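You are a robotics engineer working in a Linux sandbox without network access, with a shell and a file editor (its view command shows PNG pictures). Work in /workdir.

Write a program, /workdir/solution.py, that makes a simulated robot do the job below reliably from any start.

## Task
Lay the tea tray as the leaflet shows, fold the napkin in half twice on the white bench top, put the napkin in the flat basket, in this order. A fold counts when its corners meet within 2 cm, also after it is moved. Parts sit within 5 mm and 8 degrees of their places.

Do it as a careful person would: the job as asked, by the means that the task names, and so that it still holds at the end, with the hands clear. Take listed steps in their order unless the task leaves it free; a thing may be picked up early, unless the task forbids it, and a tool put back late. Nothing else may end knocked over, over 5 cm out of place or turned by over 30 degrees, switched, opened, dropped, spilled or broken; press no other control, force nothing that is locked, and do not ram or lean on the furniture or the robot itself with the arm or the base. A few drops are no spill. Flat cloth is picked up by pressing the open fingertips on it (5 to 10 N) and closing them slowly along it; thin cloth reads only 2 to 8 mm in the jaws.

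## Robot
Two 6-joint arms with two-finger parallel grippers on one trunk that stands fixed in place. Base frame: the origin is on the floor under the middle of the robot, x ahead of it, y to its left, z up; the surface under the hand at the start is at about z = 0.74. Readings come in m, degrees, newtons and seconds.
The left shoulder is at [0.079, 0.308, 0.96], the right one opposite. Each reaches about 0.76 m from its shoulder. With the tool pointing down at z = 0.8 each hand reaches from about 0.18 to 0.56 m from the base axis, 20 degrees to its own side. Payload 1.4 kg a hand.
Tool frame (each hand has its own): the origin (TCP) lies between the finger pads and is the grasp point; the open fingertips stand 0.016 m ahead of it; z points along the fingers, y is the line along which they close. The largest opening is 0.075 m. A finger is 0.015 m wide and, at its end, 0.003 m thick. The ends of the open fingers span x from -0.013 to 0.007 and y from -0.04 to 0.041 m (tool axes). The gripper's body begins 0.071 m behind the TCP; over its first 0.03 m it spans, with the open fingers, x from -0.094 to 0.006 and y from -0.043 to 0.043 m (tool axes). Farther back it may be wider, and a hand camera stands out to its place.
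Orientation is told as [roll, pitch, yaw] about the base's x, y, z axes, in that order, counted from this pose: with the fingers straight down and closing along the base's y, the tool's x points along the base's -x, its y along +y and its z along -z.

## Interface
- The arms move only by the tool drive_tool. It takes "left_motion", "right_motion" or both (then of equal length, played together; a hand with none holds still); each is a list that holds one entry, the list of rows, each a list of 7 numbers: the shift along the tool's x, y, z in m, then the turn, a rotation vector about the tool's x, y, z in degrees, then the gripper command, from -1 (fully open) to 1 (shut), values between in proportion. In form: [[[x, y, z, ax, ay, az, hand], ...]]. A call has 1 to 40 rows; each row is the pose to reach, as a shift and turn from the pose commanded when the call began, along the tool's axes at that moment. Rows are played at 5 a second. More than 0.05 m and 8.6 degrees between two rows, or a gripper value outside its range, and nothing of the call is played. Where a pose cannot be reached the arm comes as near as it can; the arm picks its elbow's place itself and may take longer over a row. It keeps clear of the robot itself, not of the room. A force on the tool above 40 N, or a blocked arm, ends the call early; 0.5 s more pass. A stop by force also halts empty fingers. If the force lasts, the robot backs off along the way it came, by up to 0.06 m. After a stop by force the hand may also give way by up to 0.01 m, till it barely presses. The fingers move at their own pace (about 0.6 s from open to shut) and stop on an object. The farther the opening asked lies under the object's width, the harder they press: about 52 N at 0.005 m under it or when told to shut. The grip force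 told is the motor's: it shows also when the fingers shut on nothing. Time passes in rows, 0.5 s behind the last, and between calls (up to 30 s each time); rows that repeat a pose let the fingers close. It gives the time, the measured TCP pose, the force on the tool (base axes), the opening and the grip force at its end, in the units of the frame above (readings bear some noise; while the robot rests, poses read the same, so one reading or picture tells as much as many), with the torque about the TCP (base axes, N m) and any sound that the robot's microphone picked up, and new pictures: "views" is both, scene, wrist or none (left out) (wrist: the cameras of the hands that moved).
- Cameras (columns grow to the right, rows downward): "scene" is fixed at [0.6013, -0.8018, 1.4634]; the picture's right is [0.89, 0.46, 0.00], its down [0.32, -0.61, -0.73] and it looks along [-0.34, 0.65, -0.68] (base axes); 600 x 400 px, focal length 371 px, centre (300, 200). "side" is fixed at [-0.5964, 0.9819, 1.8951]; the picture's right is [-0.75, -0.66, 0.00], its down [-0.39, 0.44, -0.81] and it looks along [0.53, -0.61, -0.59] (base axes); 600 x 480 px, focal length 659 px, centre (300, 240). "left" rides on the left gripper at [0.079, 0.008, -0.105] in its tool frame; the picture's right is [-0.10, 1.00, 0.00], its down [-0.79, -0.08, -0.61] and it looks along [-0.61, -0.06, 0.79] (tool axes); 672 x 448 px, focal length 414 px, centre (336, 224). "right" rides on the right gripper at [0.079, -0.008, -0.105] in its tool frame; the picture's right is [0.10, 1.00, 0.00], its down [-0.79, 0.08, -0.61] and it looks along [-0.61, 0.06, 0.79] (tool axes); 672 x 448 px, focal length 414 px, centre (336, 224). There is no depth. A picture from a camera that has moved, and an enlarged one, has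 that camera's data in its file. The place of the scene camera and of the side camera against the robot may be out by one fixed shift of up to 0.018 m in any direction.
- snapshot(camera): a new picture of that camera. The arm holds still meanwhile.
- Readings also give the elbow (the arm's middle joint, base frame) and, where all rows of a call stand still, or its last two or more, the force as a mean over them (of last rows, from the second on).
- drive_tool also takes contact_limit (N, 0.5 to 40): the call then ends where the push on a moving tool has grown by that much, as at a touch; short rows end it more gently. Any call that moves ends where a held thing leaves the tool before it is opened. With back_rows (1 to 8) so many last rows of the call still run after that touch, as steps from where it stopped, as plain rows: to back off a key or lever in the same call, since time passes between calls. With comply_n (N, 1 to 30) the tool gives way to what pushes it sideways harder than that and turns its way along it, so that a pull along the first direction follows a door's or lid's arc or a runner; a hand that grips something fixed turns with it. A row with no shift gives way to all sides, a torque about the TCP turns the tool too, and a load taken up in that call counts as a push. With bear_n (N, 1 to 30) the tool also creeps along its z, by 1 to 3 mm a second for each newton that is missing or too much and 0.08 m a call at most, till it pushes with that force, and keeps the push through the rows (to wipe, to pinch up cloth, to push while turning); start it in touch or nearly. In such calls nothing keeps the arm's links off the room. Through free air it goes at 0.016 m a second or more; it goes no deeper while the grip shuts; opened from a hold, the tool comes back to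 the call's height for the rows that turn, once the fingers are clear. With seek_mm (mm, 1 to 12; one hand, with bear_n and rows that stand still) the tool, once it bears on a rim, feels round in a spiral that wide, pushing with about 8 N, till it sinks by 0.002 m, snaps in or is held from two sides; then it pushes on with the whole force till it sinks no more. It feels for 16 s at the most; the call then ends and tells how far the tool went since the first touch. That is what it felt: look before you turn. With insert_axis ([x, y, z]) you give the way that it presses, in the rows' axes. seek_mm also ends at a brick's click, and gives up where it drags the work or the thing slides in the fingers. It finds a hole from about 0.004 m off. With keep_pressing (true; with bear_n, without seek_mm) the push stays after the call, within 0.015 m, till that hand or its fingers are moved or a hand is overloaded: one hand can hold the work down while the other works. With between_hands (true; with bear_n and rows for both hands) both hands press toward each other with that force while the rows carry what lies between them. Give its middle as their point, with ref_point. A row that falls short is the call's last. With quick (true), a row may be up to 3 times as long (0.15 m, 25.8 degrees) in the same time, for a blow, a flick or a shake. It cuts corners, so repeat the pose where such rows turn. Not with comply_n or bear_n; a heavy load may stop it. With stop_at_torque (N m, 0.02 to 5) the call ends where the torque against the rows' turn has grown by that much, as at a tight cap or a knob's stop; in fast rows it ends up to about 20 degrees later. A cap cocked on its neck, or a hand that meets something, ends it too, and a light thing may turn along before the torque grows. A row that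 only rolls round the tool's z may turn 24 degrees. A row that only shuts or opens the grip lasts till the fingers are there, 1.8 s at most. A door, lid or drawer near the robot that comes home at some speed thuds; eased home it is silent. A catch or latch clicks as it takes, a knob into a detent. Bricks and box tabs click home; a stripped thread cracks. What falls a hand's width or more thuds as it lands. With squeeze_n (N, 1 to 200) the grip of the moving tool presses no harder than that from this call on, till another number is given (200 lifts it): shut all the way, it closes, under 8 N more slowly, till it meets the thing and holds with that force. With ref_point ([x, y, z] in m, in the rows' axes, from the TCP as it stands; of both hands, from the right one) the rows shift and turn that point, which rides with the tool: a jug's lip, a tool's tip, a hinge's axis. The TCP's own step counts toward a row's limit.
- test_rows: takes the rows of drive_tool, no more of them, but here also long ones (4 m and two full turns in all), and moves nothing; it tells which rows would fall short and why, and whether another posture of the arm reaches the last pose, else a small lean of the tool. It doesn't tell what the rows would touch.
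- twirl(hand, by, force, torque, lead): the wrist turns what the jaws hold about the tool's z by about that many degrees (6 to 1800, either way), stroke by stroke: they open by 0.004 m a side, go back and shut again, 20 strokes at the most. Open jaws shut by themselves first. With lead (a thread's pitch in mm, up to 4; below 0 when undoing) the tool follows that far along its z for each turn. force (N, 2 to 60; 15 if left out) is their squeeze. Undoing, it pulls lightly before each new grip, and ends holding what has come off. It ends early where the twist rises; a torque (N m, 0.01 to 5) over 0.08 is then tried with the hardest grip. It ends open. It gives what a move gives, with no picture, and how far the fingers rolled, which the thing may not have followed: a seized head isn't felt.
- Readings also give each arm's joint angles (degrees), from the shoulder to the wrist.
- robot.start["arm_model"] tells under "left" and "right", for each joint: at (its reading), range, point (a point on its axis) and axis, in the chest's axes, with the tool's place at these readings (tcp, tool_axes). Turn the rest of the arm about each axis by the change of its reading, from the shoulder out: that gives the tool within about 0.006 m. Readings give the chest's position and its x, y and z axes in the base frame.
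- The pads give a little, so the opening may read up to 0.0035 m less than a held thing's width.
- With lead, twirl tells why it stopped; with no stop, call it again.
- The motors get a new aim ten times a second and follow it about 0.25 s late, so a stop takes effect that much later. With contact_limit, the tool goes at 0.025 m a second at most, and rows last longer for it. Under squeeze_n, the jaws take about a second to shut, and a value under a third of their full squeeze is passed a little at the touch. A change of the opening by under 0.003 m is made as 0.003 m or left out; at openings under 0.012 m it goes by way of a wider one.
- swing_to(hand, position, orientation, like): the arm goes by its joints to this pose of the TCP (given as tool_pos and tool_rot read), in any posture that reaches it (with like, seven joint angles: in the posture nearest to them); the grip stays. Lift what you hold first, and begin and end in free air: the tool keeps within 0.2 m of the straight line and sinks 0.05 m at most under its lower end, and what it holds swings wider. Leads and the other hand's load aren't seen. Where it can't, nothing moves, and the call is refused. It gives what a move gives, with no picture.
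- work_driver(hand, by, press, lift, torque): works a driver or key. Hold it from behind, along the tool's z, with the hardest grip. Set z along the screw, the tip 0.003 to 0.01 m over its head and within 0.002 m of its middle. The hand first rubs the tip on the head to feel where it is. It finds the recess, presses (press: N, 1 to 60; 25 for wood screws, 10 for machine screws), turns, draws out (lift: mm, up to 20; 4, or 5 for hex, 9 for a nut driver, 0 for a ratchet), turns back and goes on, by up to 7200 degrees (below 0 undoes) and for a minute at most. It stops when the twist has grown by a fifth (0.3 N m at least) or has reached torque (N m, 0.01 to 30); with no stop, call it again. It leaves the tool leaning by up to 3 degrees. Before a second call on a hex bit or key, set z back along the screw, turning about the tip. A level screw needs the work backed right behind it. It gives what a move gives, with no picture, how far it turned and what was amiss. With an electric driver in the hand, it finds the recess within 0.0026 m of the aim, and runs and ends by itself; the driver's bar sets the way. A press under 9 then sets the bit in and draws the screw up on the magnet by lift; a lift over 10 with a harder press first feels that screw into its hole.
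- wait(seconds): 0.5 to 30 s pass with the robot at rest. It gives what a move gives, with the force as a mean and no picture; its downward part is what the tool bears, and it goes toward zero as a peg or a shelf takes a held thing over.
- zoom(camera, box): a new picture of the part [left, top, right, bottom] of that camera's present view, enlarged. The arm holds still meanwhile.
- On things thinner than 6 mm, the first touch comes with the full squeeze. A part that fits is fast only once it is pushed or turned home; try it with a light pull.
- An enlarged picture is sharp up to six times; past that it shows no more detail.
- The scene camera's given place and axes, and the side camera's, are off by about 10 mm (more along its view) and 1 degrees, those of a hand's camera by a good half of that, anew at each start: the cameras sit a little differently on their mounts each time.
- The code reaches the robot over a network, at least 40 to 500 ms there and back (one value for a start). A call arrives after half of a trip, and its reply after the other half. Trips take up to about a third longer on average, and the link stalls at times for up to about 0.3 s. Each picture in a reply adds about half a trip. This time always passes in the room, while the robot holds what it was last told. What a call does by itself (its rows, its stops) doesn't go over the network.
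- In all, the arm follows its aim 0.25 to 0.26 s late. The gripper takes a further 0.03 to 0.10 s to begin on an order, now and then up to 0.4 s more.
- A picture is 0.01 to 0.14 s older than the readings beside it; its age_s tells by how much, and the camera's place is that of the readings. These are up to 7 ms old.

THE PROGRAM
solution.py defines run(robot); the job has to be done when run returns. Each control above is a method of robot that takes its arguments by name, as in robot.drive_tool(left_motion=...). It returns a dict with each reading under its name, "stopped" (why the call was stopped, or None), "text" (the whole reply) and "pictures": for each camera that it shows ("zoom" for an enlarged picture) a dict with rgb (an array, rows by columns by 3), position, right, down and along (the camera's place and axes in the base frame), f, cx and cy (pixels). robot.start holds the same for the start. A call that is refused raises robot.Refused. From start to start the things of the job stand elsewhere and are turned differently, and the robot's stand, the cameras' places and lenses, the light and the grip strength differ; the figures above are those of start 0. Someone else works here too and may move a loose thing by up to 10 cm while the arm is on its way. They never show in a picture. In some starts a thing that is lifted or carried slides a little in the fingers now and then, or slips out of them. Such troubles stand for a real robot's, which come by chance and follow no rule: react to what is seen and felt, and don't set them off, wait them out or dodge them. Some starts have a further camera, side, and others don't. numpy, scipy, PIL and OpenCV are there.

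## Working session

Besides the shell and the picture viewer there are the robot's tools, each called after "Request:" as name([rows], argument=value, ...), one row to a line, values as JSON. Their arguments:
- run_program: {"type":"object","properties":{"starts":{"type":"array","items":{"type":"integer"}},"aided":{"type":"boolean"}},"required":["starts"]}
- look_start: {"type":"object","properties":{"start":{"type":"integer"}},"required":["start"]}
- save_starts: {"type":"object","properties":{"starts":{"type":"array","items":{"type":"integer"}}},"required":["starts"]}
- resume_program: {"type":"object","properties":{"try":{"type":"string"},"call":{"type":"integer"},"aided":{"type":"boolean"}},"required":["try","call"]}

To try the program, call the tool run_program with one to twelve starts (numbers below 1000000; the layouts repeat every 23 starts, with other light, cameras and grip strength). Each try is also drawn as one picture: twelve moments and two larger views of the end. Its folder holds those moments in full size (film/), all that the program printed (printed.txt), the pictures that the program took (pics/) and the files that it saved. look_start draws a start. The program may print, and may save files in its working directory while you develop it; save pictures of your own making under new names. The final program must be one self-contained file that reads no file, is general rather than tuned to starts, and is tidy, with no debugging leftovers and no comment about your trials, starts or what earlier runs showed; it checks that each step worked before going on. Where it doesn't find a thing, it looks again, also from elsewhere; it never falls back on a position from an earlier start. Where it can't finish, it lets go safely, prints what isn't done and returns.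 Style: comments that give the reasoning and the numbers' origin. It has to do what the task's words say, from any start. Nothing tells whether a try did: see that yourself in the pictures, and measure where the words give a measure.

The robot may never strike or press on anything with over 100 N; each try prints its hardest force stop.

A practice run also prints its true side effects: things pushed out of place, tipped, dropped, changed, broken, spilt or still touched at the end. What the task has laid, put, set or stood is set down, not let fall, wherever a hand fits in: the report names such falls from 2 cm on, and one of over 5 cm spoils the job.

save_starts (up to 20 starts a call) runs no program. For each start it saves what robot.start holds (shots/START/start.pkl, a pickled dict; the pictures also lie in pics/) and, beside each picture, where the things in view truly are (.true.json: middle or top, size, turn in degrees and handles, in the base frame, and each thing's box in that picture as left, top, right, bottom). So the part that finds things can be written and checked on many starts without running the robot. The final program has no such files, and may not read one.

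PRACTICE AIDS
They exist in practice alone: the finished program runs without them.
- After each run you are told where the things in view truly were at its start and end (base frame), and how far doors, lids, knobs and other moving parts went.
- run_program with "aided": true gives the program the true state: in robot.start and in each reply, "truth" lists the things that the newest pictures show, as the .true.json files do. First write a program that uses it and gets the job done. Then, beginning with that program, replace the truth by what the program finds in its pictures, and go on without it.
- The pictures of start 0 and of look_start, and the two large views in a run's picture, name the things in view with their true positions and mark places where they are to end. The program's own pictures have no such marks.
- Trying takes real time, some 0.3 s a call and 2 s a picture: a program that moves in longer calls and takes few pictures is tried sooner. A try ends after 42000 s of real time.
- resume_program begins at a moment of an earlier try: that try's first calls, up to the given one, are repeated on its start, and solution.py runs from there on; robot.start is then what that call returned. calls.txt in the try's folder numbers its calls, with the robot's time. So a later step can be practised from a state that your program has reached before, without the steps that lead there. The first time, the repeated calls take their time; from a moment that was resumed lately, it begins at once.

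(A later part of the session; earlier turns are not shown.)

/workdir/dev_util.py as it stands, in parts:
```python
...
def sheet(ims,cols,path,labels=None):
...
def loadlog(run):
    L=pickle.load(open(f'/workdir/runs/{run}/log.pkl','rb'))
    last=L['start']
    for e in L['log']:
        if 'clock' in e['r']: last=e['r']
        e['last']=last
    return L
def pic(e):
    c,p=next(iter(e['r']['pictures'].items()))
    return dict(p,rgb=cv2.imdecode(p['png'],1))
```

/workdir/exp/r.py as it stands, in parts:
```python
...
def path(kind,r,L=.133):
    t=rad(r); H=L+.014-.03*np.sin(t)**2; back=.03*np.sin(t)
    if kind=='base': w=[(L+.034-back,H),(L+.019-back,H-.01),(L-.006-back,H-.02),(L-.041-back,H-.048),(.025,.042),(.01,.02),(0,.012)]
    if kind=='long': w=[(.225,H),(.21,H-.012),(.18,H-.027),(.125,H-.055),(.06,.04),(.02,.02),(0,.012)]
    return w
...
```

Request:
run_program(starts=[100,102,103,11,8,15,2,0,19,111,108,21], aided=true)

```text
start 100: the program ran to its end; ended at 84 s after 42 calls; force stops 0; side effects: tea napkin is still touched; picture: runs/030_start100/film.png
truly, at the start (base frame, m): tea tray middle [0.321, 0.421, 0.748], turned -77.0 degrees; clay teapot middle [0.54, 0.249, 0.773], turned 10.0 degrees; tea tin middle [0.62, 0.45, 0.774], turned -54.0 degrees; small cup middle [0.296, 0.226, 0.768], turned -7.0 degrees; small cup middle [0.508, -0.215, 0.768], turned -23.0 degrees; small cup middle [0.513, -0.429, 0.768], turned -31.0 degrees; tea strainer middle [0.602, -0.327, 0.758], turned 117.0 degrees; teapot lid middle [0.499, -0.301, 0.753], turned -85.0 degrees; napkin middle [0.384, -0.001, 0.74], its own corners [[0.229, 0.158, 0.742], [0.226, -0.145, 0.741], [0.53, -0.153, 0.741], [0.532, 0.149, 0.741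]], 100% lying open; white bench top top [0.528, 0.0, 0.74], turned -90.0 degrees; napkin basket top [0.299, -0.322, 0.744], turned -93.0 degrees; flat basket middle [0.299, -0.322, 0.754], turned -93.0 degrees
truly, at the end (base frame, m): tea tray middle [0.321, 0.421, 0.748], turned -77.0 degrees; clay teapot middle [0.54, 0.249, 0.773], turned 10.0 degrees; tea tin middle [0.62, 0.45, 0.774], turned -54.0 degrees; small cup middle [0.296, 0.226, 0.768], turned -7.0 degrees; small cup middle [0.508, -0.215, 0.768], turned -23.0 degrees; small cup middle [0.513, -0.429, 0.768], turned -31.0 degrees; tea strainer middle [0.602, -0.327, 0.758], turned 117.0 degrees; teapot lid middle [0.499, -0.301, 0.753], turned -85.0 degrees; napkin middle [0.381, -0.01, 0.743], its own corners [[0.539, -0.03, 0.741], [0.252, -0.098, 0.741], [0.247, -0.104, 0.742], [0.537, -0.059, 0.753]], 52% lying open; white bench top top [0.528, 0.0, 0.74], turned -90.0 degrees; leaflet middle [0.759, 0.009, 0.873], turned -90.0 degrees; flat basket middle [0.299, -0.322, 0.754], turned -93.0 degrees
GAVE UP stopped

start 102: the program ran to its end; ended at 131 s after 69 calls; force stops 0; side effects: none; picture: runs/030_start102/film.png
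truly, at the start (base frame, m): tea tray middle [0.298, 0.346, 0.748], turned -91.0 degrees; clay teapot middle [0.528, 0.232, 0.773], turned -14.0 degrees; tea tin middle [0.709, 0.344, 0.774], turned 104.0 degrees; small cup middle [0.481, 0.455, 0.768], turned 46.0 degrees; small cup middle [0.549, -0.198, 0.768], turned 107.0 degrees; small cup middle [0.663, -0.268, 0.768], turned 169.0 degrees; tea strainer middle [0.456, -0.194, 0.758], turned 5.0 degrees; teapot lid middle [0.569, -0.456, 0.753], turned -9.0 degrees; napkin middle [0.384, -0.001, 0.74], its own corners [[0.229, 0.158, 0.742], [0.226, -0.145, 0.741], [0.53, -0.153, 0.741], [0.532, 0.149, 0.741]], 100% lying open; white bench top top [0.528, 0.0, 0.74], turned -90.0 degrees; napkin basket top [0.29, -0.309, 0.744], turned -86.0 degrees; flat basket middle [0.29, -0.309, 0.754], turned -86.0 degrees
truly, at the end (base frame, m): tea tray middle [0.298, 0.346, 0.748], turned -91.0 degrees; clay teapot middle [0.527, 0.234, 0.773], turned -10.0 degrees; tea tin middle [0.709, 0.344, 0.774], turned 104.0 degrees; small cup middle [0.481, 0.455, 0.768], turned 46.0 degrees; small cup middle [0.549, -0.198, 0.768], turned 107.0 degrees; small cup middle [0.663, -0.268, 0.768], turned 169.0 degrees; tea strainer middle [0.456, -0.194, 0.758], turned 5.0 degrees; teapot lid middle [0.569, -0.456, 0.753], turned -9.0 degrees; napkin middle [0.411, 0.003, 0.743], its own corners [[0.554, -0.049, 0.741], [0.255, -0.051, 0.741], [0.282, -0.09, 0.741], [0.56, -0.034, 0.741]], 52% lying open; white bench top top [0.528, 0.0, 0.74], turned -90.0 degrees; napkin basket top [0.29, -0.309, 0.744], turned -86.0 degrees; leaflet middle [0.723, 0.001, 0.873], turned -90.0 degrees; flat basket middle [0.29, -0.309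, 0.754], turned -86.0 degrees
GAVE UP far end out of reach

start 103: the program ran to its end; ended at 269 s after 146 calls; force stops 0; side effects: none; picture: runs/030_start103/film.png
truly, at the start (base frame, m): tea tray middle [0.373, 0.486, 0.748], turned 86.0 degrees; clay teapot middle [0.55, 0.246, 0.773], turned -9.0 degrees; tea tin middle [0.592, 0.383, 0.774], turned -148.0 degrees; small cup middle [0.625, 0.484, 0.768], turned -12.0 degrees; small cup middle [0.697, -0.273, 0.768], turned 96.0 degrees; small cup middle [0.554, -0.358, 0.768], turned 58.0 degrees; tea strainer middle [0.546, -0.449, 0.758], turned 82.0 degrees; teapot lid middle [0.456, -0.282, 0.753], turned -28.0 degrees; napkin middle [0.384, -0.001, 0.74], its own corners [[0.229, 0.158, 0.742], [0.226, -0.145, 0.741], [0.53, -0.153, 0.741], [0.532, 0.149, 0.741]], 100% lying open; white bench top top [0.528, 0.0, 0.74], turned -90.0 degrees; napkin basket top [0.283, -0.289, 0.744], turned -91.0 degrees; flat basket middle [0.283, -0.289, 0.754], turned -91.0 degrees
truly, at the end (base frame, m): tea tray middle [0.373, 0.486, 0.748], turned 86.0 degrees; clay teapot middle [0.55, 0.246, 0.773], turned -9.0 degrees; tea tin middle [0.592, 0.383, 0.774], turned -148.0 degrees; small cup middle [0.625, 0.484, 0.768], turned -12.0 degrees; small cup middle [0.697, -0.273, 0.768], turned 96.0 degrees; small cup middle [0.554, -0.358, 0.768], turned 58.0 degrees; tea strainer middle [0.546, -0.449, 0.758], turned 82.0 degrees; teapot lid middle [0.456, -0.282, 0.753], turned -28.0 degrees; napkin middle [0.324, -0.044, 0.744], its own corners [[0.271, -0.126, 0.756], [0.274, -0.097, 0.741], [0.29, -0.133, 0.741], [0.258, -0.12, 0.764]], 31% lying open; white bench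 top top [0.528, 0.0, 0.74], turned -90.0 degrees; napkin basket top [0.283, -0.289, 0.744], turned -91.0 degrees; flat basket middle [0.283, -0.289, 0.754], turned -91.0 degrees
GAVE UP no packet grip

start 11: the program ran to its end; ended at 289 s after 155 calls; force stops 0; side effects: none; picture: runs/030_start11/film.png
truly, at the start (base frame, m): tea tray middle [0.373, 0.486, 0.748], turned 86.0 degrees; clay teapot middle [0.55, 0.246, 0.773], turned -9.0 degrees; tea tin middle [0.592, 0.383, 0.774], turned -148.0 degrees; small cup middle [0.625, 0.484, 0.768], turned -12.0 degrees; small cup middle [0.697, -0.273, 0.768], turned 96.0 degrees; small cup middle [0.554, -0.358, 0.768], turned 58.0 degrees; tea strainer middle [0.546, -0.449, 0.758], turned 82.0 degrees; teapot lid middle [0.456, -0.282, 0.753], turned -28.0 degrees; napkin middle [0.384, -0.001, 0.74], its own corners [[0.229, 0.158, 0.742], [0.226, -0.145, 0.741], [0.53, -0.153, 0.741], [0.532, 0.149, 0.741]], 100% lying open; white bench top top [0.528, 0.0, 0.74], turned -90.0 degrees; napkin basket top [0.283, -0.289, 0.744], turned -91.0 degrees; flat basket middle [0.283, -0.289, 0.754], turned -91.0 degrees
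truly, at the end (base frame, m): tea tray middle [0.373, 0.486, 0.748], turned 86.0 degrees; clay teapot middle [0.55, 0.246, 0.773], turned -9.0 degrees; tea tin middle [0.592, 0.383, 0.774], turned -148.0 degrees; small cup middle [0.625, 0.484, 0.768], turned -12.0 degrees; small cup middle [0.697, -0.273, 0.768], turned 96.0 degrees; small cup middle [0.554, -0.358, 0.768], turned 58.0 degrees; tea strainer middle [0.546, -0.449, 0.758], turned 82.0 degrees; teapot lid middle [0.456, -0.282, 0.753], turned -28.0 degrees; napkin middle [0.385, -0.037, 0.747], its own corners [[0.353, -0.149, 0.741], [0.37, -0.105, 0.741], [0.382, -0.126, 0.741], [0.329, -0.094, 0.751]], 27% lying open; white bench top top [0.528, 0.0, 0.74], turned -90.0 degrees; napkin basket top [0.283, -0.289, 0.744], turned -91.0 degrees; flat basket middle [0.283, -0.289, 0.754], turned -91.0 degrees; leaflet middle [0.745, 0.088, 0.873], turned -92.0 degrees
GAVE UP no packet grip

start 8: the program ran to its end; ended at 88 s after 41 calls; force stops 0; side effects: tea napkin is still touched; picture: runs/030_start8/film.png
truly, at the start (base frame, m): tea tray middle [0.321, 0.421, 0.748], turned -77.0 degrees; clay teapot middle [0.54, 0.249, 0.773], turned 10.0 degrees; tea tin middle [0.62, 0.45, 0.774], turned -54.0 degrees; small cup middle [0.296, 0.226, 0.768], turned -7.0 degrees; small cup middle [0.508, -0.215, 0.768], turned -23.0 degrees; small cup middle [0.513, -0.429, 0.768], turned -31.0 degrees; tea strainer middle [0.602, -0.327, 0.758], turned 117.0 degrees; teapot lid middle [0.499, -0.301, 0.753], turned -85.0 degrees; napkin middle [0.384, -0.001, 0.74], its own corners [[0.229, 0.158, 0.742], [0.226, -0.145, 0.741], [0.53, -0.153, 0.741], [0.532, 0.149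, 0.741]], 100% lying open; white bench top top [0.528, 0.0, 0.74], turned -90.0 degrees; napkin basket top [0.299, -0.322, 0.744], turned -93.0 degrees; flat basket middle [0.299, -0.322, 0.754], turned -93.0 degrees
truly, at the end (base frame, m): tea tray middle [0.321, 0.421, 0.748], turned -77.0 degrees; clay teapot middle [0.54, 0.249, 0.773], turned 10.0 degrees; tea tin middle [0.62, 0.45, 0.774], turned -54.0 degrees; small cup middle [0.296, 0.226, 0.768], turned -7.0 degrees; small cup middle [0.508, -0.215, 0.768], turned -23.0 degrees; small cup middle [0.513, -0.429, 0.768], turned -31.0 degrees; tea strainer middle [0.602, -0.327, 0.758], turned 117.0 degrees; teapot lid middle [0.499, -0.301, 0.753], turned -85.0 degrees; napkin middle [0.359, -0.006, 0.743], its own corners [[0.528, 0.019, 0.741], [0.282, -0.073, 0.741], [0.267, -0.138, 0.741], [0.523, 0.011, 0.741]], 51% lying open; white bench top top [0.528, 0.0, 0.74], turned -90.0 degrees; napkin basket top [0.299, -0.322, 0.744], turned -93.0 degrees; leaflet middle [0.759, 0.009, 0.873], turned -90.0 degrees; flat basket middle [0.299, -0.322, 0.754], turned -93.0 degrees
GAVE UP stopped

start 15: the program ran to its end; ended at 55 s after 28 calls; force stops 0; side effects: tea napkin is still touched; picture: runs/030_start15/film.png
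truly, at the start (base frame, m): tea tray middle [0.349, 0.373, 0.748], turned -93.0 degrees; clay teapot middle [0.548, 0.276, 0.773], turned -7.0 degrees; tea tin middle [0.653, 0.472, 0.774], turned 126.0 degrees; small cup middle [0.346, 0.564, 0.768], turned 90.0 degrees; small cup middle [0.549, -0.23, 0.768], turned -78.0 degrees; small cup middle [0.615, -0.383, 0.768], turned 76.0 degrees; tea strainer middle [0.5, -0.408, 0.758], turned 124.0 degrees; teapot lid middle [0.671, -0.177, 0.753], turned -76.0 degrees; napkin middle [0.48, 0.044, 0.74], its own corners [[0.323, 0.2, 0.742], [0.324, -0.102, 0.741], [0.628, -0.106, 0.741], [0.627, 0.195, 0.741]], 100% lying open; white bench top top [0.578, 0.05, 0.74], turned -90.0 degrees; napkin basket top [0.351, -0.223, 0.744], turned -84.0 degrees; flat basket middle [0.351, -0.223, 0.754], turned -84.0 degrees
truly, at the end (base frame, m): tea tray middle [0.349, 0.373, 0.748], turned -93.0 degrees; clay teapot middle [0.548, 0.276, 0.773], turned -7.0 degrees; tea tin middle [0.653, 0.472, 0.774], turned 126.0 degrees; small cup middle [0.346, 0.564, 0.768], turned 90.0 degrees; small cup middle [0.549, -0.23, 0.768], turned -78.0 degrees; small cup middle [0.615, -0.383, 0.768], turned 76.0 degrees; tea strainer middle [0.5, -0.408, 0.758], turned 124.0 degrees; teapot lid middle [0.671, -0.177, 0.753], turned -76.0 degrees; napkin middle [0.338, 0.083, 0.743], its own corners [[0.485, 0.167, 0.741], [0.3, -0.044, 0.741], [0.302, -0.078, 0.741], [0.483, 0.161, 0.741]], 52% lying open; white bench top top [0.578, 0.05, 0.74], turned -90.0 degrees; napkin basket top [0.351, -0.223, 0.744], turned -84.0 degrees; flat basket middle [0.351, -0.223, 0.754], turned -84.0 degrees; leaflet middle [0.764, 0.103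, 0.873], turned -96.0 degrees
GAVE UP stopped

start 2: the program ran to its end; ended at 75 s after 39 calls; force stops 0; side effects: tea napkin is still touched; picture: runs/030_start2/film.png
truly, at the start (base frame, m): tea tray middle [0.367, 0.387, 0.748], turned -87.0 degrees; clay teapot middle [0.578, 0.322, 0.773], turned 0.0 degrees; tea tin middle [0.76, 0.353, 0.774], turned -31.0 degrees; small cup middle [0.649, 0.528, 0.768], turned -75.0 degrees; small cup middle [0.676, -0.341, 0.768], turned -127.0 degrees; small cup middle [0.637, -0.237, 0.768], turned 156.0 degrees; tea strainer middle [0.546, -0.172, 0.758], turned -99.0 degrees; teapot lid middle [0.554, -0.351, 0.753], turned -85.0 degrees; napkin middle [0.452, 0.05, 0.74], its own corners [[0.287, 0.199, 0.742], [0.303, -0.103, 0.741], [0.607, -0.093, 0.741], [0.591, 0.209, 0.741]], 100% lying open; white bench top top [0.578, 0.05, 0.74], turned -90.0 degrees; napkin basket top [0.354, -0.275, 0.744], turned -99.0 degrees; flat basket middle [0.354, -0.275, 0.754], turned -99.0 degrees
truly, at the end (base frame, m): tea tray middle [0.367, 0.387, 0.748], turned -87.0 degrees; clay teapot middle [0.578, 0.322, 0.773], turned 0.0 degrees; tea tin middle [0.76, 0.353, 0.774], turned -31.0 degrees; small cup middle [0.649, 0.528, 0.768], turned -75.0 degrees; small cup middle [0.676, -0.341, 0.768], turned -127.0 degrees; small cup middle [0.637, -0.237, 0.768], turned 156.0 degrees; tea strainer middle [0.546, -0.172, 0.758], turned -99.0 degrees; teapot lid middle [0.554, -0.351, 0.753], turned -85.0 degrees; napkin middle [0.377, 0.006, 0.742], its own corners [[0.537, -0.055, 0.741], [0.235, -0.071, 0.741], [0.231, -0.074, 0.742], [0.533, -0.055, 0.742]], 52% lying open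; white bench top top [0.578, 0.05, 0.74], turned -90.0 degrees; napkin basket top [0.354, -0.275, 0.744], turned -99.0 degrees; flat basket middle [0.354, -0.275, 0.754], turned -99.0 degrees; leaflet middle [0.773, 0.032, 0.873], turned -89.0 degrees
GAVE UP stopped

start 0: the program ran to its end; ended at 124 s after 62 calls; force stops 0; side effects: tea napkin is still touched; picture: runs/030_start0/film.png
truly, at the start (base frame, m): tea tray middle [0.309, 0.223, 0.748], turned -93.0 degrees; clay teapot middle [0.52, 0.067, 0.773], turned 4.0 degrees; tea tin middle [0.429, 0.404, 0.774], turned 87.0 degrees; small cup middle [0.576, 0.263, 0.768], turned -158.0 degrees; small cup middle [0.442, -0.382, 0.768], turned 43.0 degrees; small cup middle [0.611, -0.466, 0.768], turned 127.0 degrees; tea strainer middle [0.559, -0.351, 0.758], turned 93.0 degrees; teapot lid middle [0.441, -0.494, 0.753], turned -67.0 degrees; napkin middle [0.384, -0.151, 0.74], its own corners [[0.229, 0.008, 0.742], [0.226, -0.295, 0.741], [0.53, -0.303, 0.741], [0.532, -0.001, 0.741]], 100% lying open; white bench top top [0.528, -0.15, 0.74], turned -90.0 degrees; napkin basket top [0.283, -0.45, 0.744], turned -91.0 degrees; flat basket middle [0.283, -0.45, 0.754], turned -91.0 degrees; leaflet middle [0.743, -0.137, 0.873], turned -89.0 degrees
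truly, at the end (base frame, m): tea tray middle [0.309, 0.223, 0.748], turned -93.0 degrees; clay teapot middle [0.52, 0.067, 0.773], turned 4.0 degrees; tea tin middle [0.429, 0.404, 0.774], turned 87.0 degrees; small cup middle [0.442, -0.382, 0.768], turned 43.0 degrees; small cup middle [0.611, -0.466, 0.768], turned 127.0 degrees; tea strainer middle [0.559, -0.351, 0.758], turned 93.0 degrees; teapot lid middle [0.441, -0.494, 0.753], turned -67.0 degrees; napkin middle [0.393, -0.076, 0.745], its own corners [[0.521, -0.146, 0.741], [0.249, -0.134, 0.741], [0.255, -0.153, 0.741], [0.509, -0.145, 0.746]], 47% lying open; white bench top top [0.528, -0.15, 0.74], turned -90.0 degrees; napkin basket top [0.283, -0.45, 0.744], turned -91.0 degrees; leaflet middle [0.743, -0.137, 0.873], turned -89.0 degrees; flat basket middle [0.283, -0.45, 0.754], turned -91.0 degrees
CRASH

start 19: the program ran to its end; ended at 73 s after 42 calls; force stops 0; side effects: tea napkin is still touched; picture: runs/030_start19/film.png
truly, at the start (base frame, m): tea tray middle [0.363, 0.283, 0.748], turned -90.0 degrees; clay teapot middle [0.565, 0.188, 0.773], turned 3.0 degrees; tea tin middle [0.764, 0.268, 0.774], turned -118.0 degrees; small cup middle [0.487, 0.484, 0.768], turned 100.0 degrees; small cup middle [0.535, -0.304, 0.768], turned -117.0 degrees; small cup middle [0.53, -0.396, 0.768], turned -152.0 degrees; tea strainer middle [0.714, -0.318, 0.758], turned -98.0 degrees; teapot lid middle [0.741, -0.41, 0.753], turned -84.0 degrees; napkin middle [0.45, -0.064, 0.74], its own corners [[0.304, 0.103, 0.742], [0.284, -0.198, 0.741], [0.587, -0.225, 0.741], [0.607, 0.077, 0.741]], 100% lying open; white bench top top [0.578, -0.05, 0.74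], turned -90.0 degrees; napkin basket top [0.342, -0.336, 0.744], turned -84.0 degrees; flat basket middle [0.342, -0.336, 0.754], turned -84.0 degrees
truly, at the end (base frame, m): tea tray middle [0.363, 0.283, 0.748], turned -90.0 degrees; clay teapot middle [0.565, 0.188, 0.773], turned 3.0 degrees; tea tin middle [0.764, 0.268, 0.774], turned -118.0 degrees; small cup middle [0.487, 0.484, 0.768], turned 100.0 degrees; small cup middle [0.535, -0.304, 0.768], turned -117.0 degrees; small cup middle [0.53, -0.396, 0.768], turned -152.0 degrees; tea strainer middle [0.714, -0.318, 0.758], turned -98.0 degrees; teapot lid middle [0.741, -0.41, 0.753], turned -84.0 degrees; napkin middle [0.379, -0.03, 0.742], its own corners [[0.548, -0.045, 0.741], [0.266, -0.145, 0.741], [0.264, -0.148, 0.742], [0.544, -0.044, 0.742]], 53% lying open; white bench top top [0.578, -0.05, 0.74], turned -90.0 degrees; napkin basket top [0.342, -0.336, 0.744], turned -84.0 degrees; leaflet middle [0.762, -0.048, 0.873], turned -92.0 degrees; flat basket middle [0.342, -0.336, 0.754], turned -84.0 degrees
GAVE UP stopped

start 111: the program ran to its end; ended at 63 s after 29 calls; force stops 0; side effects: tea napkin is still touched; picture: runs/030_start111/film.png
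truly, at the start (base frame, m): tea tray middle [0.363, 0.283, 0.748], turned -90.0 degrees; clay teapot middle [0.565, 0.188, 0.773], turned 3.0 degrees; tea tin middle [0.764, 0.268, 0.774], turned -118.0 degrees; small cup middle [0.487, 0.484, 0.768], turned 100.0 degrees; small cup middle [0.535, -0.304, 0.768], turned -117.0 degrees; small cup middle [0.53, -0.396, 0.768], turned -152.0 degrees; tea strainer middle [0.714, -0.318, 0.758], turned -98.0 degrees; teapot lid middle [0.741, -0.41, 0.753], turned -84.0 degrees; napkin middle [0.45, -0.064, 0.74], its own corners [[0.304, 0.103, 0.742], [0.284, -0.198, 0.741], [0.587, -0.225, 0.741], [0.607, 0.077, 0.741]], 100% lying open; white bench top top [0.578, -0.05, 0.74], turned -90.0 degrees; napkin basket top [0.342, -0.336, 0.744], turned -84.0 degrees; flat basket middle [0.342, -0.336, 0.754], turned -84.0 degrees
truly, at the end (base frame, m): tea tray middle [0.363, 0.283, 0.748], turned -90.0 degrees; clay teapot middle [0.565, 0.188, 0.773], turned 3.0 degrees; tea tin middle [0.764, 0.268, 0.774], turned -118.0 degrees; small cup middle [0.487, 0.484, 0.768], turned 100.0 degrees; small cup middle [0.535, -0.304, 0.768], turned -117.0 degrees; small cup middle [0.53, -0.396, 0.768], turned -152.0 degrees; tea strainer middle [0.714, -0.318, 0.758], turned -98.0 degrees; teapot lid middle [0.741, -0.41, 0.753], turned -84.0 degrees; napkin middle [0.38, -0.026, 0.742], its own corners [[0.549, -0.044, 0.741], [0.265, -0.137, 0.741], [0.263, -0.143, 0.742], [0.545, -0.045, 0.742]], 53% lying open; white bench top top [0.578, -0.05, 0.74], turned -90.0 degrees; napkin basket top [0.342, -0.336, 0.744], turned -84.0 degrees; flat basket middle [0.342, -0.336, 0.754], turned -84.0 degrees; leaflet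 middle [0.762, -0.048, 0.873], turned -92.0 degrees
GAVE UP stopped

start 108: the program ran to its end; ended at 84 s after 43 calls; force stops 0; side effects: tea napkin is still touched; picture: runs/030_start108/film.png
truly, at the start (base frame, m): tea tray middle [0.301, 0.243, 0.748], turned -93.0 degrees; clay teapot middle [0.504, 0.232, 0.773], turned -14.0 degrees; tea tin middle [0.486, 0.484, 0.774], turned 78.0 degrees; small cup middle [0.471, 0.403, 0.768], turned 0.0 degrees; small cup middle [0.513, -0.262, 0.768], turned -95.0 degrees; small cup middle [0.579, -0.177, 0.768], turned 157.0 degrees; tea strainer middle [0.474, -0.385, 0.758], turned -111.0 degrees; teapot lid middle [0.582, -0.354, 0.753], turned 156.0 degrees; napkin middle [0.384, -0.051, 0.74], its own corners [[0.229, 0.108, 0.742], [0.226, -0.195, 0.741], [0.53, -0.203, 0.741], [0.532, 0.099, 0.741]], 100% lying open; white bench top top [0.528, -0.05, 0.74], turned -90.0 degrees; napkin basket top [0.287, -0.361, 0.744], turned -91.0 degrees; flat basket middle [0.287, -0.361, 0.754], turned -91.0 degrees
truly, at the end (base frame, m): tea tray middle [0.301, 0.243, 0.748], turned -93.0 degrees; clay teapot middle [0.504, 0.232, 0.773], turned -14.0 degrees; tea tin middle [0.486, 0.484, 0.774], turned 78.0 degrees; small cup middle [0.471, 0.403, 0.768], turned 0.0 degrees; small cup middle [0.513, -0.262, 0.768], turned -95.0 degrees; small cup middle [0.579, -0.177, 0.768], turned 157.0 degrees; tea strainer middle [0.474, -0.385, 0.758], turned -111.0 degrees; teapot lid middle [0.582, -0.354, 0.753], turned 156.0 degrees; napkin middle [0.379, -0.066, 0.742], its own corners [[0.546, -0.091, 0.741], [0.264, -0.174, 0.741], [0.266, -0.181, 0.742], [0.542, -0.087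, 0.742]], 53% lying open; white bench top top [0.528, -0.05, 0.74], turned -90.0 degrees; napkin basket top [0.287, -0.361, 0.744], turned -91.0 degrees; flat basket middle [0.287, -0.361, 0.754], turned -91.0 degrees; leaflet middle [0.767, -0.05, 0.873], turned -90.0 degrees
GAVE UP stopped

start 21: the program ran to its end; ended at 270 s after 166 calls; force stops 0; side effects: none; picture: runs/030_start21/film.png
truly, at the start (base frame, m): tea tray middle [0.368, 0.238, 0.748], turned -90.0 degrees; clay teapot middle [0.573, 0.18, 0.773], turned 1.0 degrees; tea tin middle [0.377, 0.45, 0.774], turned -75.0 degrees; small cup middle [0.547, 0.374, 0.768], turned 33.0 degrees; small cup middle [0.628, -0.204, 0.768], turned -59.0 degrees; small cup middle [0.593, -0.466, 0.768], turned -101.0 degrees; tea strainer middle [0.585, -0.317, 0.758], turned -25.0 degrees; teapot lid middle [0.368, -0.515, 0.753], turned -49.0 degrees; napkin middle [0.415, -0.046, 0.74], its own corners [[0.26, 0.112, 0.742], [0.257, -0.19, 0.741], [0.561, -0.198, 0.741], [0.563, 0.104, 0.741]], 100% lying open; white bench top top [0.578, -0.05, 0.74], turned -90.0 degrees; napkin basket top [0.366, -0.32, 0.744], turned -92.0 degrees; flat basket middle [0.366, -0.32, 0.754], turned -92.0 degrees; leaflet middle [0.754, 0.064, 0.873], turned -90.0 degrees
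truly, at the end (base frame, m): tea tray middle [0.368, 0.238, 0.748], turned -90.0 degrees; clay teapot middle [0.594, 0.184, 0.773], turned 5.0 degrees; tea tin middle [0.377, 0.45, 0.774], turned -75.0 degrees; small cup middle [0.547, 0.374, 0.768], turned 33.0 degrees; small cup middle [0.628, -0.204, 0.768], turned -59.0 degrees; small cup middle [0.593, -0.466, 0.768], turned -101.0 degrees; tea strainer middle [0.585, -0.317, 0.758], turned -25.0 degrees; teapot lid middle [0.368, -0.515, 0.753], turned -49.0 degrees; napkin middle [0.337, -0.084, 0.747], its own corners [[0.273, -0.163, 0.748], [0.312, -0.16, 0.741], [0.316, -0.174, 0.741], [0.282, -0.172, 0.754]], 29% lying open; white bench top top [0.578, -0.05, 0.74], turned -90.0 degrees; napkin basket top [0.366, -0.32, 0.744], turned -92.0 degrees; flat basket middle [0.366, -0.32, 0.754], turned -92.0 degrees
GAVE UP no packet grip
```

```bash
cd /workdir; for s in 100 102 103 11 8 15 2 0 19 111 108 21; do echo "== $s"; grep -v -e ' press ' -e ' shut ' -e ' up ' -e FIRST -e 'slid ' runs/030_start$s/trace.txt | cut -c1-210 | sed 's/0.74\b//g'; done
```

```text
== 100
19 F1 near [-6.,-6.] far [-10.,-34.] len 299 [0.369,-0.006,] 92
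19 SLIDE 0.5 [(-8, 8), (59, 8)] [0.371,-0.005,] -0.7988403021125129
31 turned near [-6.,-5.] far [-10.,-36.] len 300 [0.374,-0.004,] 48
32 SLIDE 1 [(-10, 24), (74, 16)] [0.375,0.,] -0.8435963394401788
42 stopped None
42 GAVE UP stopped ['run2120', 'slide2092', 'move1942']
== 102
20 F1 near [-4.,-5.] far [-4.,0.] len 302 [0.381,0.009,] 91
20 SLIDE 1 [(15, 16), (65, 8)] [0.375,0.01,] -1.595625660229184
32 turned near [-4.,-4.] far [-5.,-2.] len 301 [0.379,0.02,] 9
33 SLIDE 1 [(-53, 16), (57, 16)] [0.375,0.01,] -0.1635102299457631
45 turned near [-3.,-4.] far [-5.,-1.] len 298 [0.377,0.01,] 2
46 SECOND0 [0.513,-0.039,0.] (32, 32)
60 halt 0.0141
66 GRIP hem 1.8 crease 3.9 top [7.,-16.,-1.] bottom [34.,-13.,-29.]
69 GAVE UP far end out of reach ['run2131']
== 103
20 F1 near [-2.,-6.] far [-3.,-1.] len 303 [0.379,-0.003,] 89
20 SLIDE 0.5 [(-8, 0), (59, 8)] [0.378,-0.002,] -0.7796132975625167
32 turned near [-3.,-7.] far [-4.,-1.] len 302 [0.38,-0.002,] 47
33 SLIDE 1 [(-31, 24), (114, 8)] [0.375,0.,] -0.8170405880294773
45 turned near [-3.,-6.] far [-4.,-1.] len 303 [0.379,0.003,] 3
46 SECOND0 [0.518,-0.043,0.] (32, 32)
63 GRIP hem 1.6 crease 1.6 top [1.,-14.,-0.] bottom [13.,-20.,-29.]
66 SECOND0 [0.531,-0.037,0.] (32, 40)
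83 GRIP hem 2.7 crease 2.0 top [16.,-0.,14.] bottom [17.,-13.,14.]
90 down l 32 [-0.4,-0.2,1.8] roll -45.2 2.1 0.002 r 40 [-0.1,0.4,1.8] roll -45.6 4.4 0.0027
90 held [16,-37,0] [52,-5,16] [56,-17,16] max 60 top 35 open 0.29 [307.,-82.,741.]
92 open [16,-37,0] [58,8,36] [66,2,35] max 74 top 46 open 0.29 [307.,-82.,741.]
95 PACKET [16,-37,0] [7,-21,24] [22,-18,13] max 40 top 26 open 0.31 [307.,-82.,741.]
110 LIFT 2.3 [18,-36,0] [11,8,74] [58,-7,95] max 111 top 100 open 0.29 [303.,-85.,741.]
114 back [18,-35,0] [-9,-21,22] [19,-24,16] max 39 top 26 open 0.31 [304.,-86.,741.]
126 LIFT 2.3 [19,-36,0] [-1,7,81] [52,4,119] max 129 top 120 open 0.26 [295.,-90.,741.]
130 back [19,-36,0] [-16,-22,22] [0,-28,14] max 43 top 24 open 0.31 [296.,-90.,741.]
142 LIFT 2.3 [16,-37,0] [1,10,80] [52,-12,103] max 116 top 117 open 0.25 [274.,-96.,741.]
146 back [16,-36,0] [-16,-23,23] [-3,-29,15] max 41 top 26 open 0.31 [274.,-97.,741.]
146 GAVE UP no packet grip ['run2162']
== 11
20 F1 near [-2.,-7.] far [-3.,-1.] len 303 [0.381,-0.,] 91
20 SLIDE 1 [(-6, 16), (46, 0)] [0.375,0.,] -1.5807133570489995
32 turned near [-2.,-8.] far [-3.,-2.] len 302 [0.363,0.041,] 25
33 SLIDE 1 [(-21, 24), (66, 16)] [0.375,0.,] -0.4325234895251243
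44 turned near [-2.,-7.] far [-3.,-1.] len 297 [0.378,-0.001,] 1
45 SECOND0 [0.512,-0.052,0.] (32, 32)
59 halt 0.014
65 GRIP hem 1.8 crease 1.8 top [7.,-2.,-2.] bottom [29.,-16.,-26.]
68 SECOND0 [0.529,-0.039,0.] (32, 32)
85 GRIP hem 2.1 crease 1.4 top [32.,-0.,43.] bottom [34.,-9.,36.]
92 down l 32 [-0.2,1.5,0.4] roll -45.0 1.7 0.0014 r 32 [-1.2,0.5,-0.2] roll -45.0 3.1 0.0021
92 held [11,-26,0] [49,-9,26] [57,-16,22] max 63 top 32 open 0.30 [344.,-103.,741.]
94 open [12,-26,0] [54,-14,38] [70,-29,30] max 81 top 39 open 0.31 [344.,-103.,741.]
97 PACKET [12,-26,0] [35,-30,10] [55,-36,1] max 65 top 20 open 0.32 [344.,-103.,741.]
108 halt 0.014
113 LIFT 1.8 [10,-26,0] [29,-24,10] [48,-26,32] max 63 top 86 open 0.30 [353.,-101.,741.]
117 back [11,-27,0] [31,-27,9] [44,-35,1] max 56 top 23 open 0.30 [352.,-101.,741.]
127 halt 0.0133
132 LIFT 1.8 [9,-24,0] [-15,8,10] [52,-26,69] max 95 top 97 open 0.28 [365.,-101.,741.]
136 back [10,-24,0] [-14,7,10] [21,-39,0] max 58 top 30 open 0.28 [364.,-103.,741.]
146 halt 0.0129
151 LIFT 2.4 [11,-21,0] [13,43,89] [27,-26,91] max 109 top 118 open 0.25 [369.,-104.,741.]
155 back [12,-21,0] [-41,11,10] [-17,-44,0] max 62 top 28 open 0.27 [370.,-105.,741.]
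155 GAVE UP no packet grip ['run2162']
== 8
19 F1 near [-19.,-74.] far [-8.,-5.] len 284 [0.353,0.011,] 79
19 SLIDE 0.5 [(9, 0), (62, 0)] [0.359,0.008,] -0.6856778900103309
31 turned near [-27.,-70.] far [-8.,-5.] len 279 [0.361,0.008,] 41
32 SLIDE 1 [(-14, 24), (72, 16)] [0.375,0.,] -0.7186657150822776
41 stopped None
41 GAVE UP stopped ['run2120', 'slide2092', 'move1942']
== 15
19 F1 near [-23.,-24.] far [-6.,-1.] len 282 [0.368,0.06,] 86
19 SLIDE 1 [(19, 16), (72, 8)] [0.375,0.06,] -1.5037712290778327
28 stopped None
28 GAVE UP stopped ['run2120', 'slide2092', 'move1942']
== 2
19 F1 near [-3.,-3.] far [-5.,1.] len 303 [0.38,0.01,] 91
19 SLIDE 0.5 [(-5, 0), (60, 8)] [0.378,0.01,] -0.7953306315230309
31 turned near [-4.,-3.] far [-4.,1.] len 303 [0.367,0.023,] 55
32 SLIDE 1 [(-24, 24), (55, 8)] [0.375,0.01,] -0.9530406012286639
39 stopped None
39 GAVE UP stopped ['run2120', 'slide2092', 'move1942']
== 0
20 F1 near [-2.,-9.] far [-3.,1.] len 303 [0.378,-0.149,] 90
20 SLIDE 1 [(24, 32), (26, 0)] [0.375,-0.08,] -1.574102099876832
32 turned near [-2.,-8.] far [-3.,-0.] len 303 [0.367,-0.058,] 13
33 SLIDE 1 [(-57, 32), (49, 16)] [0.375,-0.08,] -0.22135470485934503
46 turned near [-2.,-7.] far [-3.,0.] len 297 [0.374,-0.082,] 0
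47 SECOND0 [0.507,-0.135,0.] (40, 32)
61 Traceback (most recent call last):
  File "solution.py", line 2138, in run
    ps=scrape(room,ps,gap,12); picture(robot,'grip',g)
                               ~~~~~~~^^^^^^^^^^^^^^^^
  File "solution.py", line 2102, in picture
    robot.tag=tag; shot(robot,at,50); robot.tag=''
                   ~~~~^^^^^^^^^^^^^
  File "solution.py", line 1938, in shot
    robot.zoom(camera='scene',box=[int(u[0]-1.5*half),int(u[1]-half),int(u[0]+1.5*half),int(u[1]+half)])
    ~~~~~~~~~~^^^^^^^^^^^^^^^^^^^^^^^^^^^^^^^^^^^^^^^^^^^^^^^^^^^^^^^^^^^^^^^^^^^^^^^^^^^^^^^^^^^^^^^^^^
  File "solution.py", line 1899, in call
    r=f(**k)
           ~~~~~~~~~~~~^^
Refused: 410 is not a number from 0 to 400

== 19
19 F1 near [-3.,-3.] far [-4.,3.] len 303 [0.38,-0.03,] 91
19 SLIDE 0.5 [(-11, 8), (55, 8)] [0.379,-0.027,] -0.7903566785244998
32 turned near [-4.,-3.] far [-4.,2.] len 303 [0.381,-0.022,] 49
33 SLIDE 1 [(-33, 24), (51, 8)] [0.375,-0.02,] -0.858949453885988
42 stopped None
42 GAVE UP stopped ['run2120', 'slide2092', 'move1942']
== 111
19 F1 near [-4.,-5.] far [-4.,1.] len 302 [0.379,-0.032,] 89
19 SLIDE 1 [(10, 24), (81, 8)] [0.375,-0.02,] -1.5608628786956922
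29 stopped None
29 GAVE UP stopped ['run2120', 'slide2092', 'move1942']
== 108
20 F1 near [-0.,-8.] far [-2.,4.] len 303 [0.376,-0.068,] 93
20 SLIDE 0.5 [(-15, 8), (27, 0)] [0.376,-0.066,] -0.8085603887477517
32 turned near [-1.,-8.] far [-3.,4.] len 302 [0.378,-0.063,] 49
33 SLIDE 1 [(-17, 24), (63, 16)] [0.375,-0.06,] -0.847452036543684
43 stopped None
43 GAVE UP stopped ['run2120', 'slide2092', 'move1942']
== 21
20 F1 near [-4.,-3.] far [-5.,3.] len 303 [0.378,-0.05,] 90
20 SLIDE 1 [(9, 32), (77, 8)] [0.375,-0.05,] -1.577407800708473
32 turned near [-4.,-3.] far [-6.,2.] len 302 [0.324,-0.001,] 50
33 SLIDE 1 [(-34, 32), (51, 8)] [0.375,-0.05,] -0.870970114854517
46 turned near [-4.,-4.] far [-6.,2.] len 302 [0.376,-0.056,] 7
47 SLIDE 1 [(-58, 32), (50, 16)] [0.375,-0.05,] -0.11778559613629322
59 turned near [-5.,-3.] far [-5.,1.] len 300 [0.376,-0.051,] 1
60 SECOND0 [0.513,-0.102,0.] (40, 32)
78 GRIP hem 1.8 crease 0.5 top [4.,-16.,-2.] bottom [27.,-24.,-30.]
81 SECOND0 [0.529,-0.105,0.] (40, 32)
98 GRIP hem 2.2 crease 1.8 top [1.,0.,20.] bottom [6.,-21.,0.]
105 down l 40 [-0.6,0.1,-0.4] roll -30.0 4.0 0.0018 r 32 [1.4,1.,-0.] roll -29.6 3.2 0.0022
105 held [12,-23,0] [35,10,29] [49,-9,11] max 51 top 44 open 0.27 [324.,-152.,741.]
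107 open [12,-22,0] [34,18,51] [56,-3,27] max 68 top 52 open 0.27 [324.,-151.,741.]
110 PACKET [12,-22,0] [-6,-5,15] [29,-4,22] max 36 top 42 open 0.28 [324.,-151.,741.]
125 LIFT 2.2 [27,-16,49] [62,-2,87] [64,5,75] max 106 top 101 open 0.24 [319.,-147.,741.]
129 back [4,-12,0] [-11,-13,15] [11,-7,12] max 23 top 40 open 0.29 [321.,-151.,741.]
139 halt 0.011
144 LIFT 2.0 [4,-14,0] [33,-1,88] [45,16,90] max 103 top 108 open 0.25 [321.,-153.,741.]
148 back [4,-14,0] [-20,-12,14] [-27,-1,9] max 34 top 38 open 0.29 [322.,-155.,741.]
162 LIFT 2.0 [4,-14,0] [6,2,84] [47,1,104] max 114 top 124 open 0.24 [313.,-159.,741.]
166 back [4,-14,0] [-30,-12,13] [-39,-3,7] max 44 top 40 open 0.29 [312.,-160.,741.]
166 GAVE UP no packet grip ['run2162']
```

```bash
cd /workdir && python3 - <<'E'
from dev_util import *
for s in (100,2,19,111,108,15):
    L=loadlog(f'030_start{s}')['log']; print(s,[l for l in L[-1]['r']['text'].split('\n') if 'reach' in l][0][:330])
for s in (103,21):
  L=loadlog(f'030_start{s}')['log']; last=None
  for e in L:
    t=[t for t in e['r'].get('truth',[]) if t['name']=='napkin']
    if t and e['n']>44 and e['n']<(96 if s==103 else 111) and e['call']=='drive_tool':
        C=np.array(t[0]['own_corners'])*1e3; d=np.r_[C[2]-C[1],C[3]-C[0]].round().astype(int)
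        if last is None or abs(d-last).max()>3: print(s,e['n'],d[:2],d[3:],C[1,:2].round(),C[0].round(),'%.1f %.1f'%(e['r']['left_finger_gap']*1e3,e['r']['right_finger_gap']*1e3)); last=d
E
python3 - <<'E'
import sys; sys.path.insert(0,'/workdir'); import os; os.chdir('/workdir')
from dev_util import *
ims=[];lab=[]
for s in (103,11,21):
    L=loadlog(f'030_start{s}')['log']
    es=[e for e in L if e['r'].get('pictures') and e['tag'] in('grip','flip','down','open','packet')]
    for e in es[:6]: ims.append(cv2.resize(pic(e)['rgb'],(420,280),interpolation=cv2.INTER_AREA)); lab.append(f"{s} {e['tag']}")
sheet(ims,3,'v/a.png',lab)
E
```

```text
100 right hand out of reach, approached as far as the arm can: row 11 (row 11: the arm would meet the robot's body; short by 0.007 m and 4.0 degrees)
2 right hand out of reach, approached as far as the arm can: row 12 (row 12: the arm would meet the robot's body; short by 0.008 m and 5.0 degrees)
19 right hand out of reach, approached as far as the arm can: row 11 (row 11: the arm would meet the robot's body; short by 0.006 m and 3.0 degrees)
111 right hand out of reach, approached as far as the arm can: row 16 (row 16: the arm would meet the robot's body; short by 0.011 m and 6.0 degrees)
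108 right hand out of reach, approached as far as the arm can: row 10 (row 10: the arm would meet the robot's body; short by 0.007 m and 4.0 degrees)
15 right hand out of reach, approached as far as the arm can: row 14 (row 14: the arm would meet the robot's body; short by 0.004 m and 2.0 degrees)
103 45 [-3 -6] [-4 -1  0] [233. -76.] [536. -62. 741.] 0.0 0.0
103 57 [ 0 -6] [3 4 1] [252. -77.] [524. -56. 741.] 11.3 11.3
103 58 [ 14 -23] [3 4 1] [254. -76.] [521. -56. 740.] 1.6 2.0
103 61 [ 13 -24] [-12   5  11] [253. -75.] [533. -58. 741.] 1.6 1.6
103 63 [ 28 -38] [-12   6  29] [253. -75.] [540. -59. 741.] 1.6 1.6
103 64 [ 27 -38] [-20   7  15] [253. -75.] [540. -59. 741.] 1.6 1.6
103 65 [ 27 -38] [10  4  0] [253. -75.] [540. -59. 741.] 49.5 49.9
103 77 [ 22 -39] [-2  9  0] [272. -54.] [538. -55. 741.] 12.1 12.1
103 78 [ 22 -38] [-2 13  0] [277. -57.] [535. -56. 741.] 2.0 2.7
103 83 [ 27 -35] [-1 13  0] [316. -82.] [553. -48. 784.] 2.0 2.7
103 85 [ 21 -36] [-3 13  0] [314. -82.] [455. -77. 804.] 2.0 2.7
103 90 [ 16 -37] [-4 12  0] [307. -82.] [363. -99. 757.] 2.0 2.7
103 92 [ 16 -37] [-8  6  1] [307. -82.] [373. -80. 776.] 44.9 45.2
103 94 [ 16 -37] [-15  -3  11] [307. -82.] [ 329. -100.  754.] 44.9 45.2
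21 45 [-4 -4] [-6  1  1] [ 237. -145.] [ 538. -112.  741.] 0.0 0.0
21 72 [-3 -3] [0 3 2] [ 256. -136.] [ 520. -118.  740.] 13.0 13.0
21 73 [  5 -13] [3 2 2] [ 258. -136.] [ 514. -117.  740.] 0.5 2.0
21 76 [  4 -13] [-4  7  3] [ 258. -136.] [ 518. -122.  741.] 0.5 1.8
21 78 [ 10 -19] [-23   8  28] [ 259. -135.] [ 546. -127.  741.] 0.5 1.8
21 79 [ 10 -19] [-31  13  13] [ 259. -135.] [ 546. -128.  741.] 0.5 1.8
21 80 [ 10 -19] [-1  3  1] [ 259. -135.] [ 548. -127.  741.] 50.0 50.5
21 88 [ 10 -19] [5 0 0] [ 259. -135.] [ 548. -127.  741.] 50.0 50.5
21 92 [ 12 -19] [-2 12 12] [ 283. -150.] [ 542. -123.  741.] 11.0 13.2
21 93 [ 13 -20] [ 2 21 20] [ 285. -149.] [ 537. -123.  742.] 1.8 2.5
21 98 [ 14 -20] [-5 21 20] [ 297. -153.] [ 542. -124.  771.] 1.8 2.2
21 99 [ 13 -20] [-11  21  19] [ 309. -149.] [ 552. -125.  771.] 1.8 2.2
21 100 [ 11 -21] [-15  19  18] [ 323. -151.] [ 450. -143.  825.] 1.8 2.2
21 107 [ 12 -22] [-22  21  24] [ 324. -151.] [ 380. -154.  768.] 45.0 45.0
21 109 [ 12 -22] [-35  -1  -7] [ 324. -151.] [ 353. -155.  763.] 45.0 45.0
```

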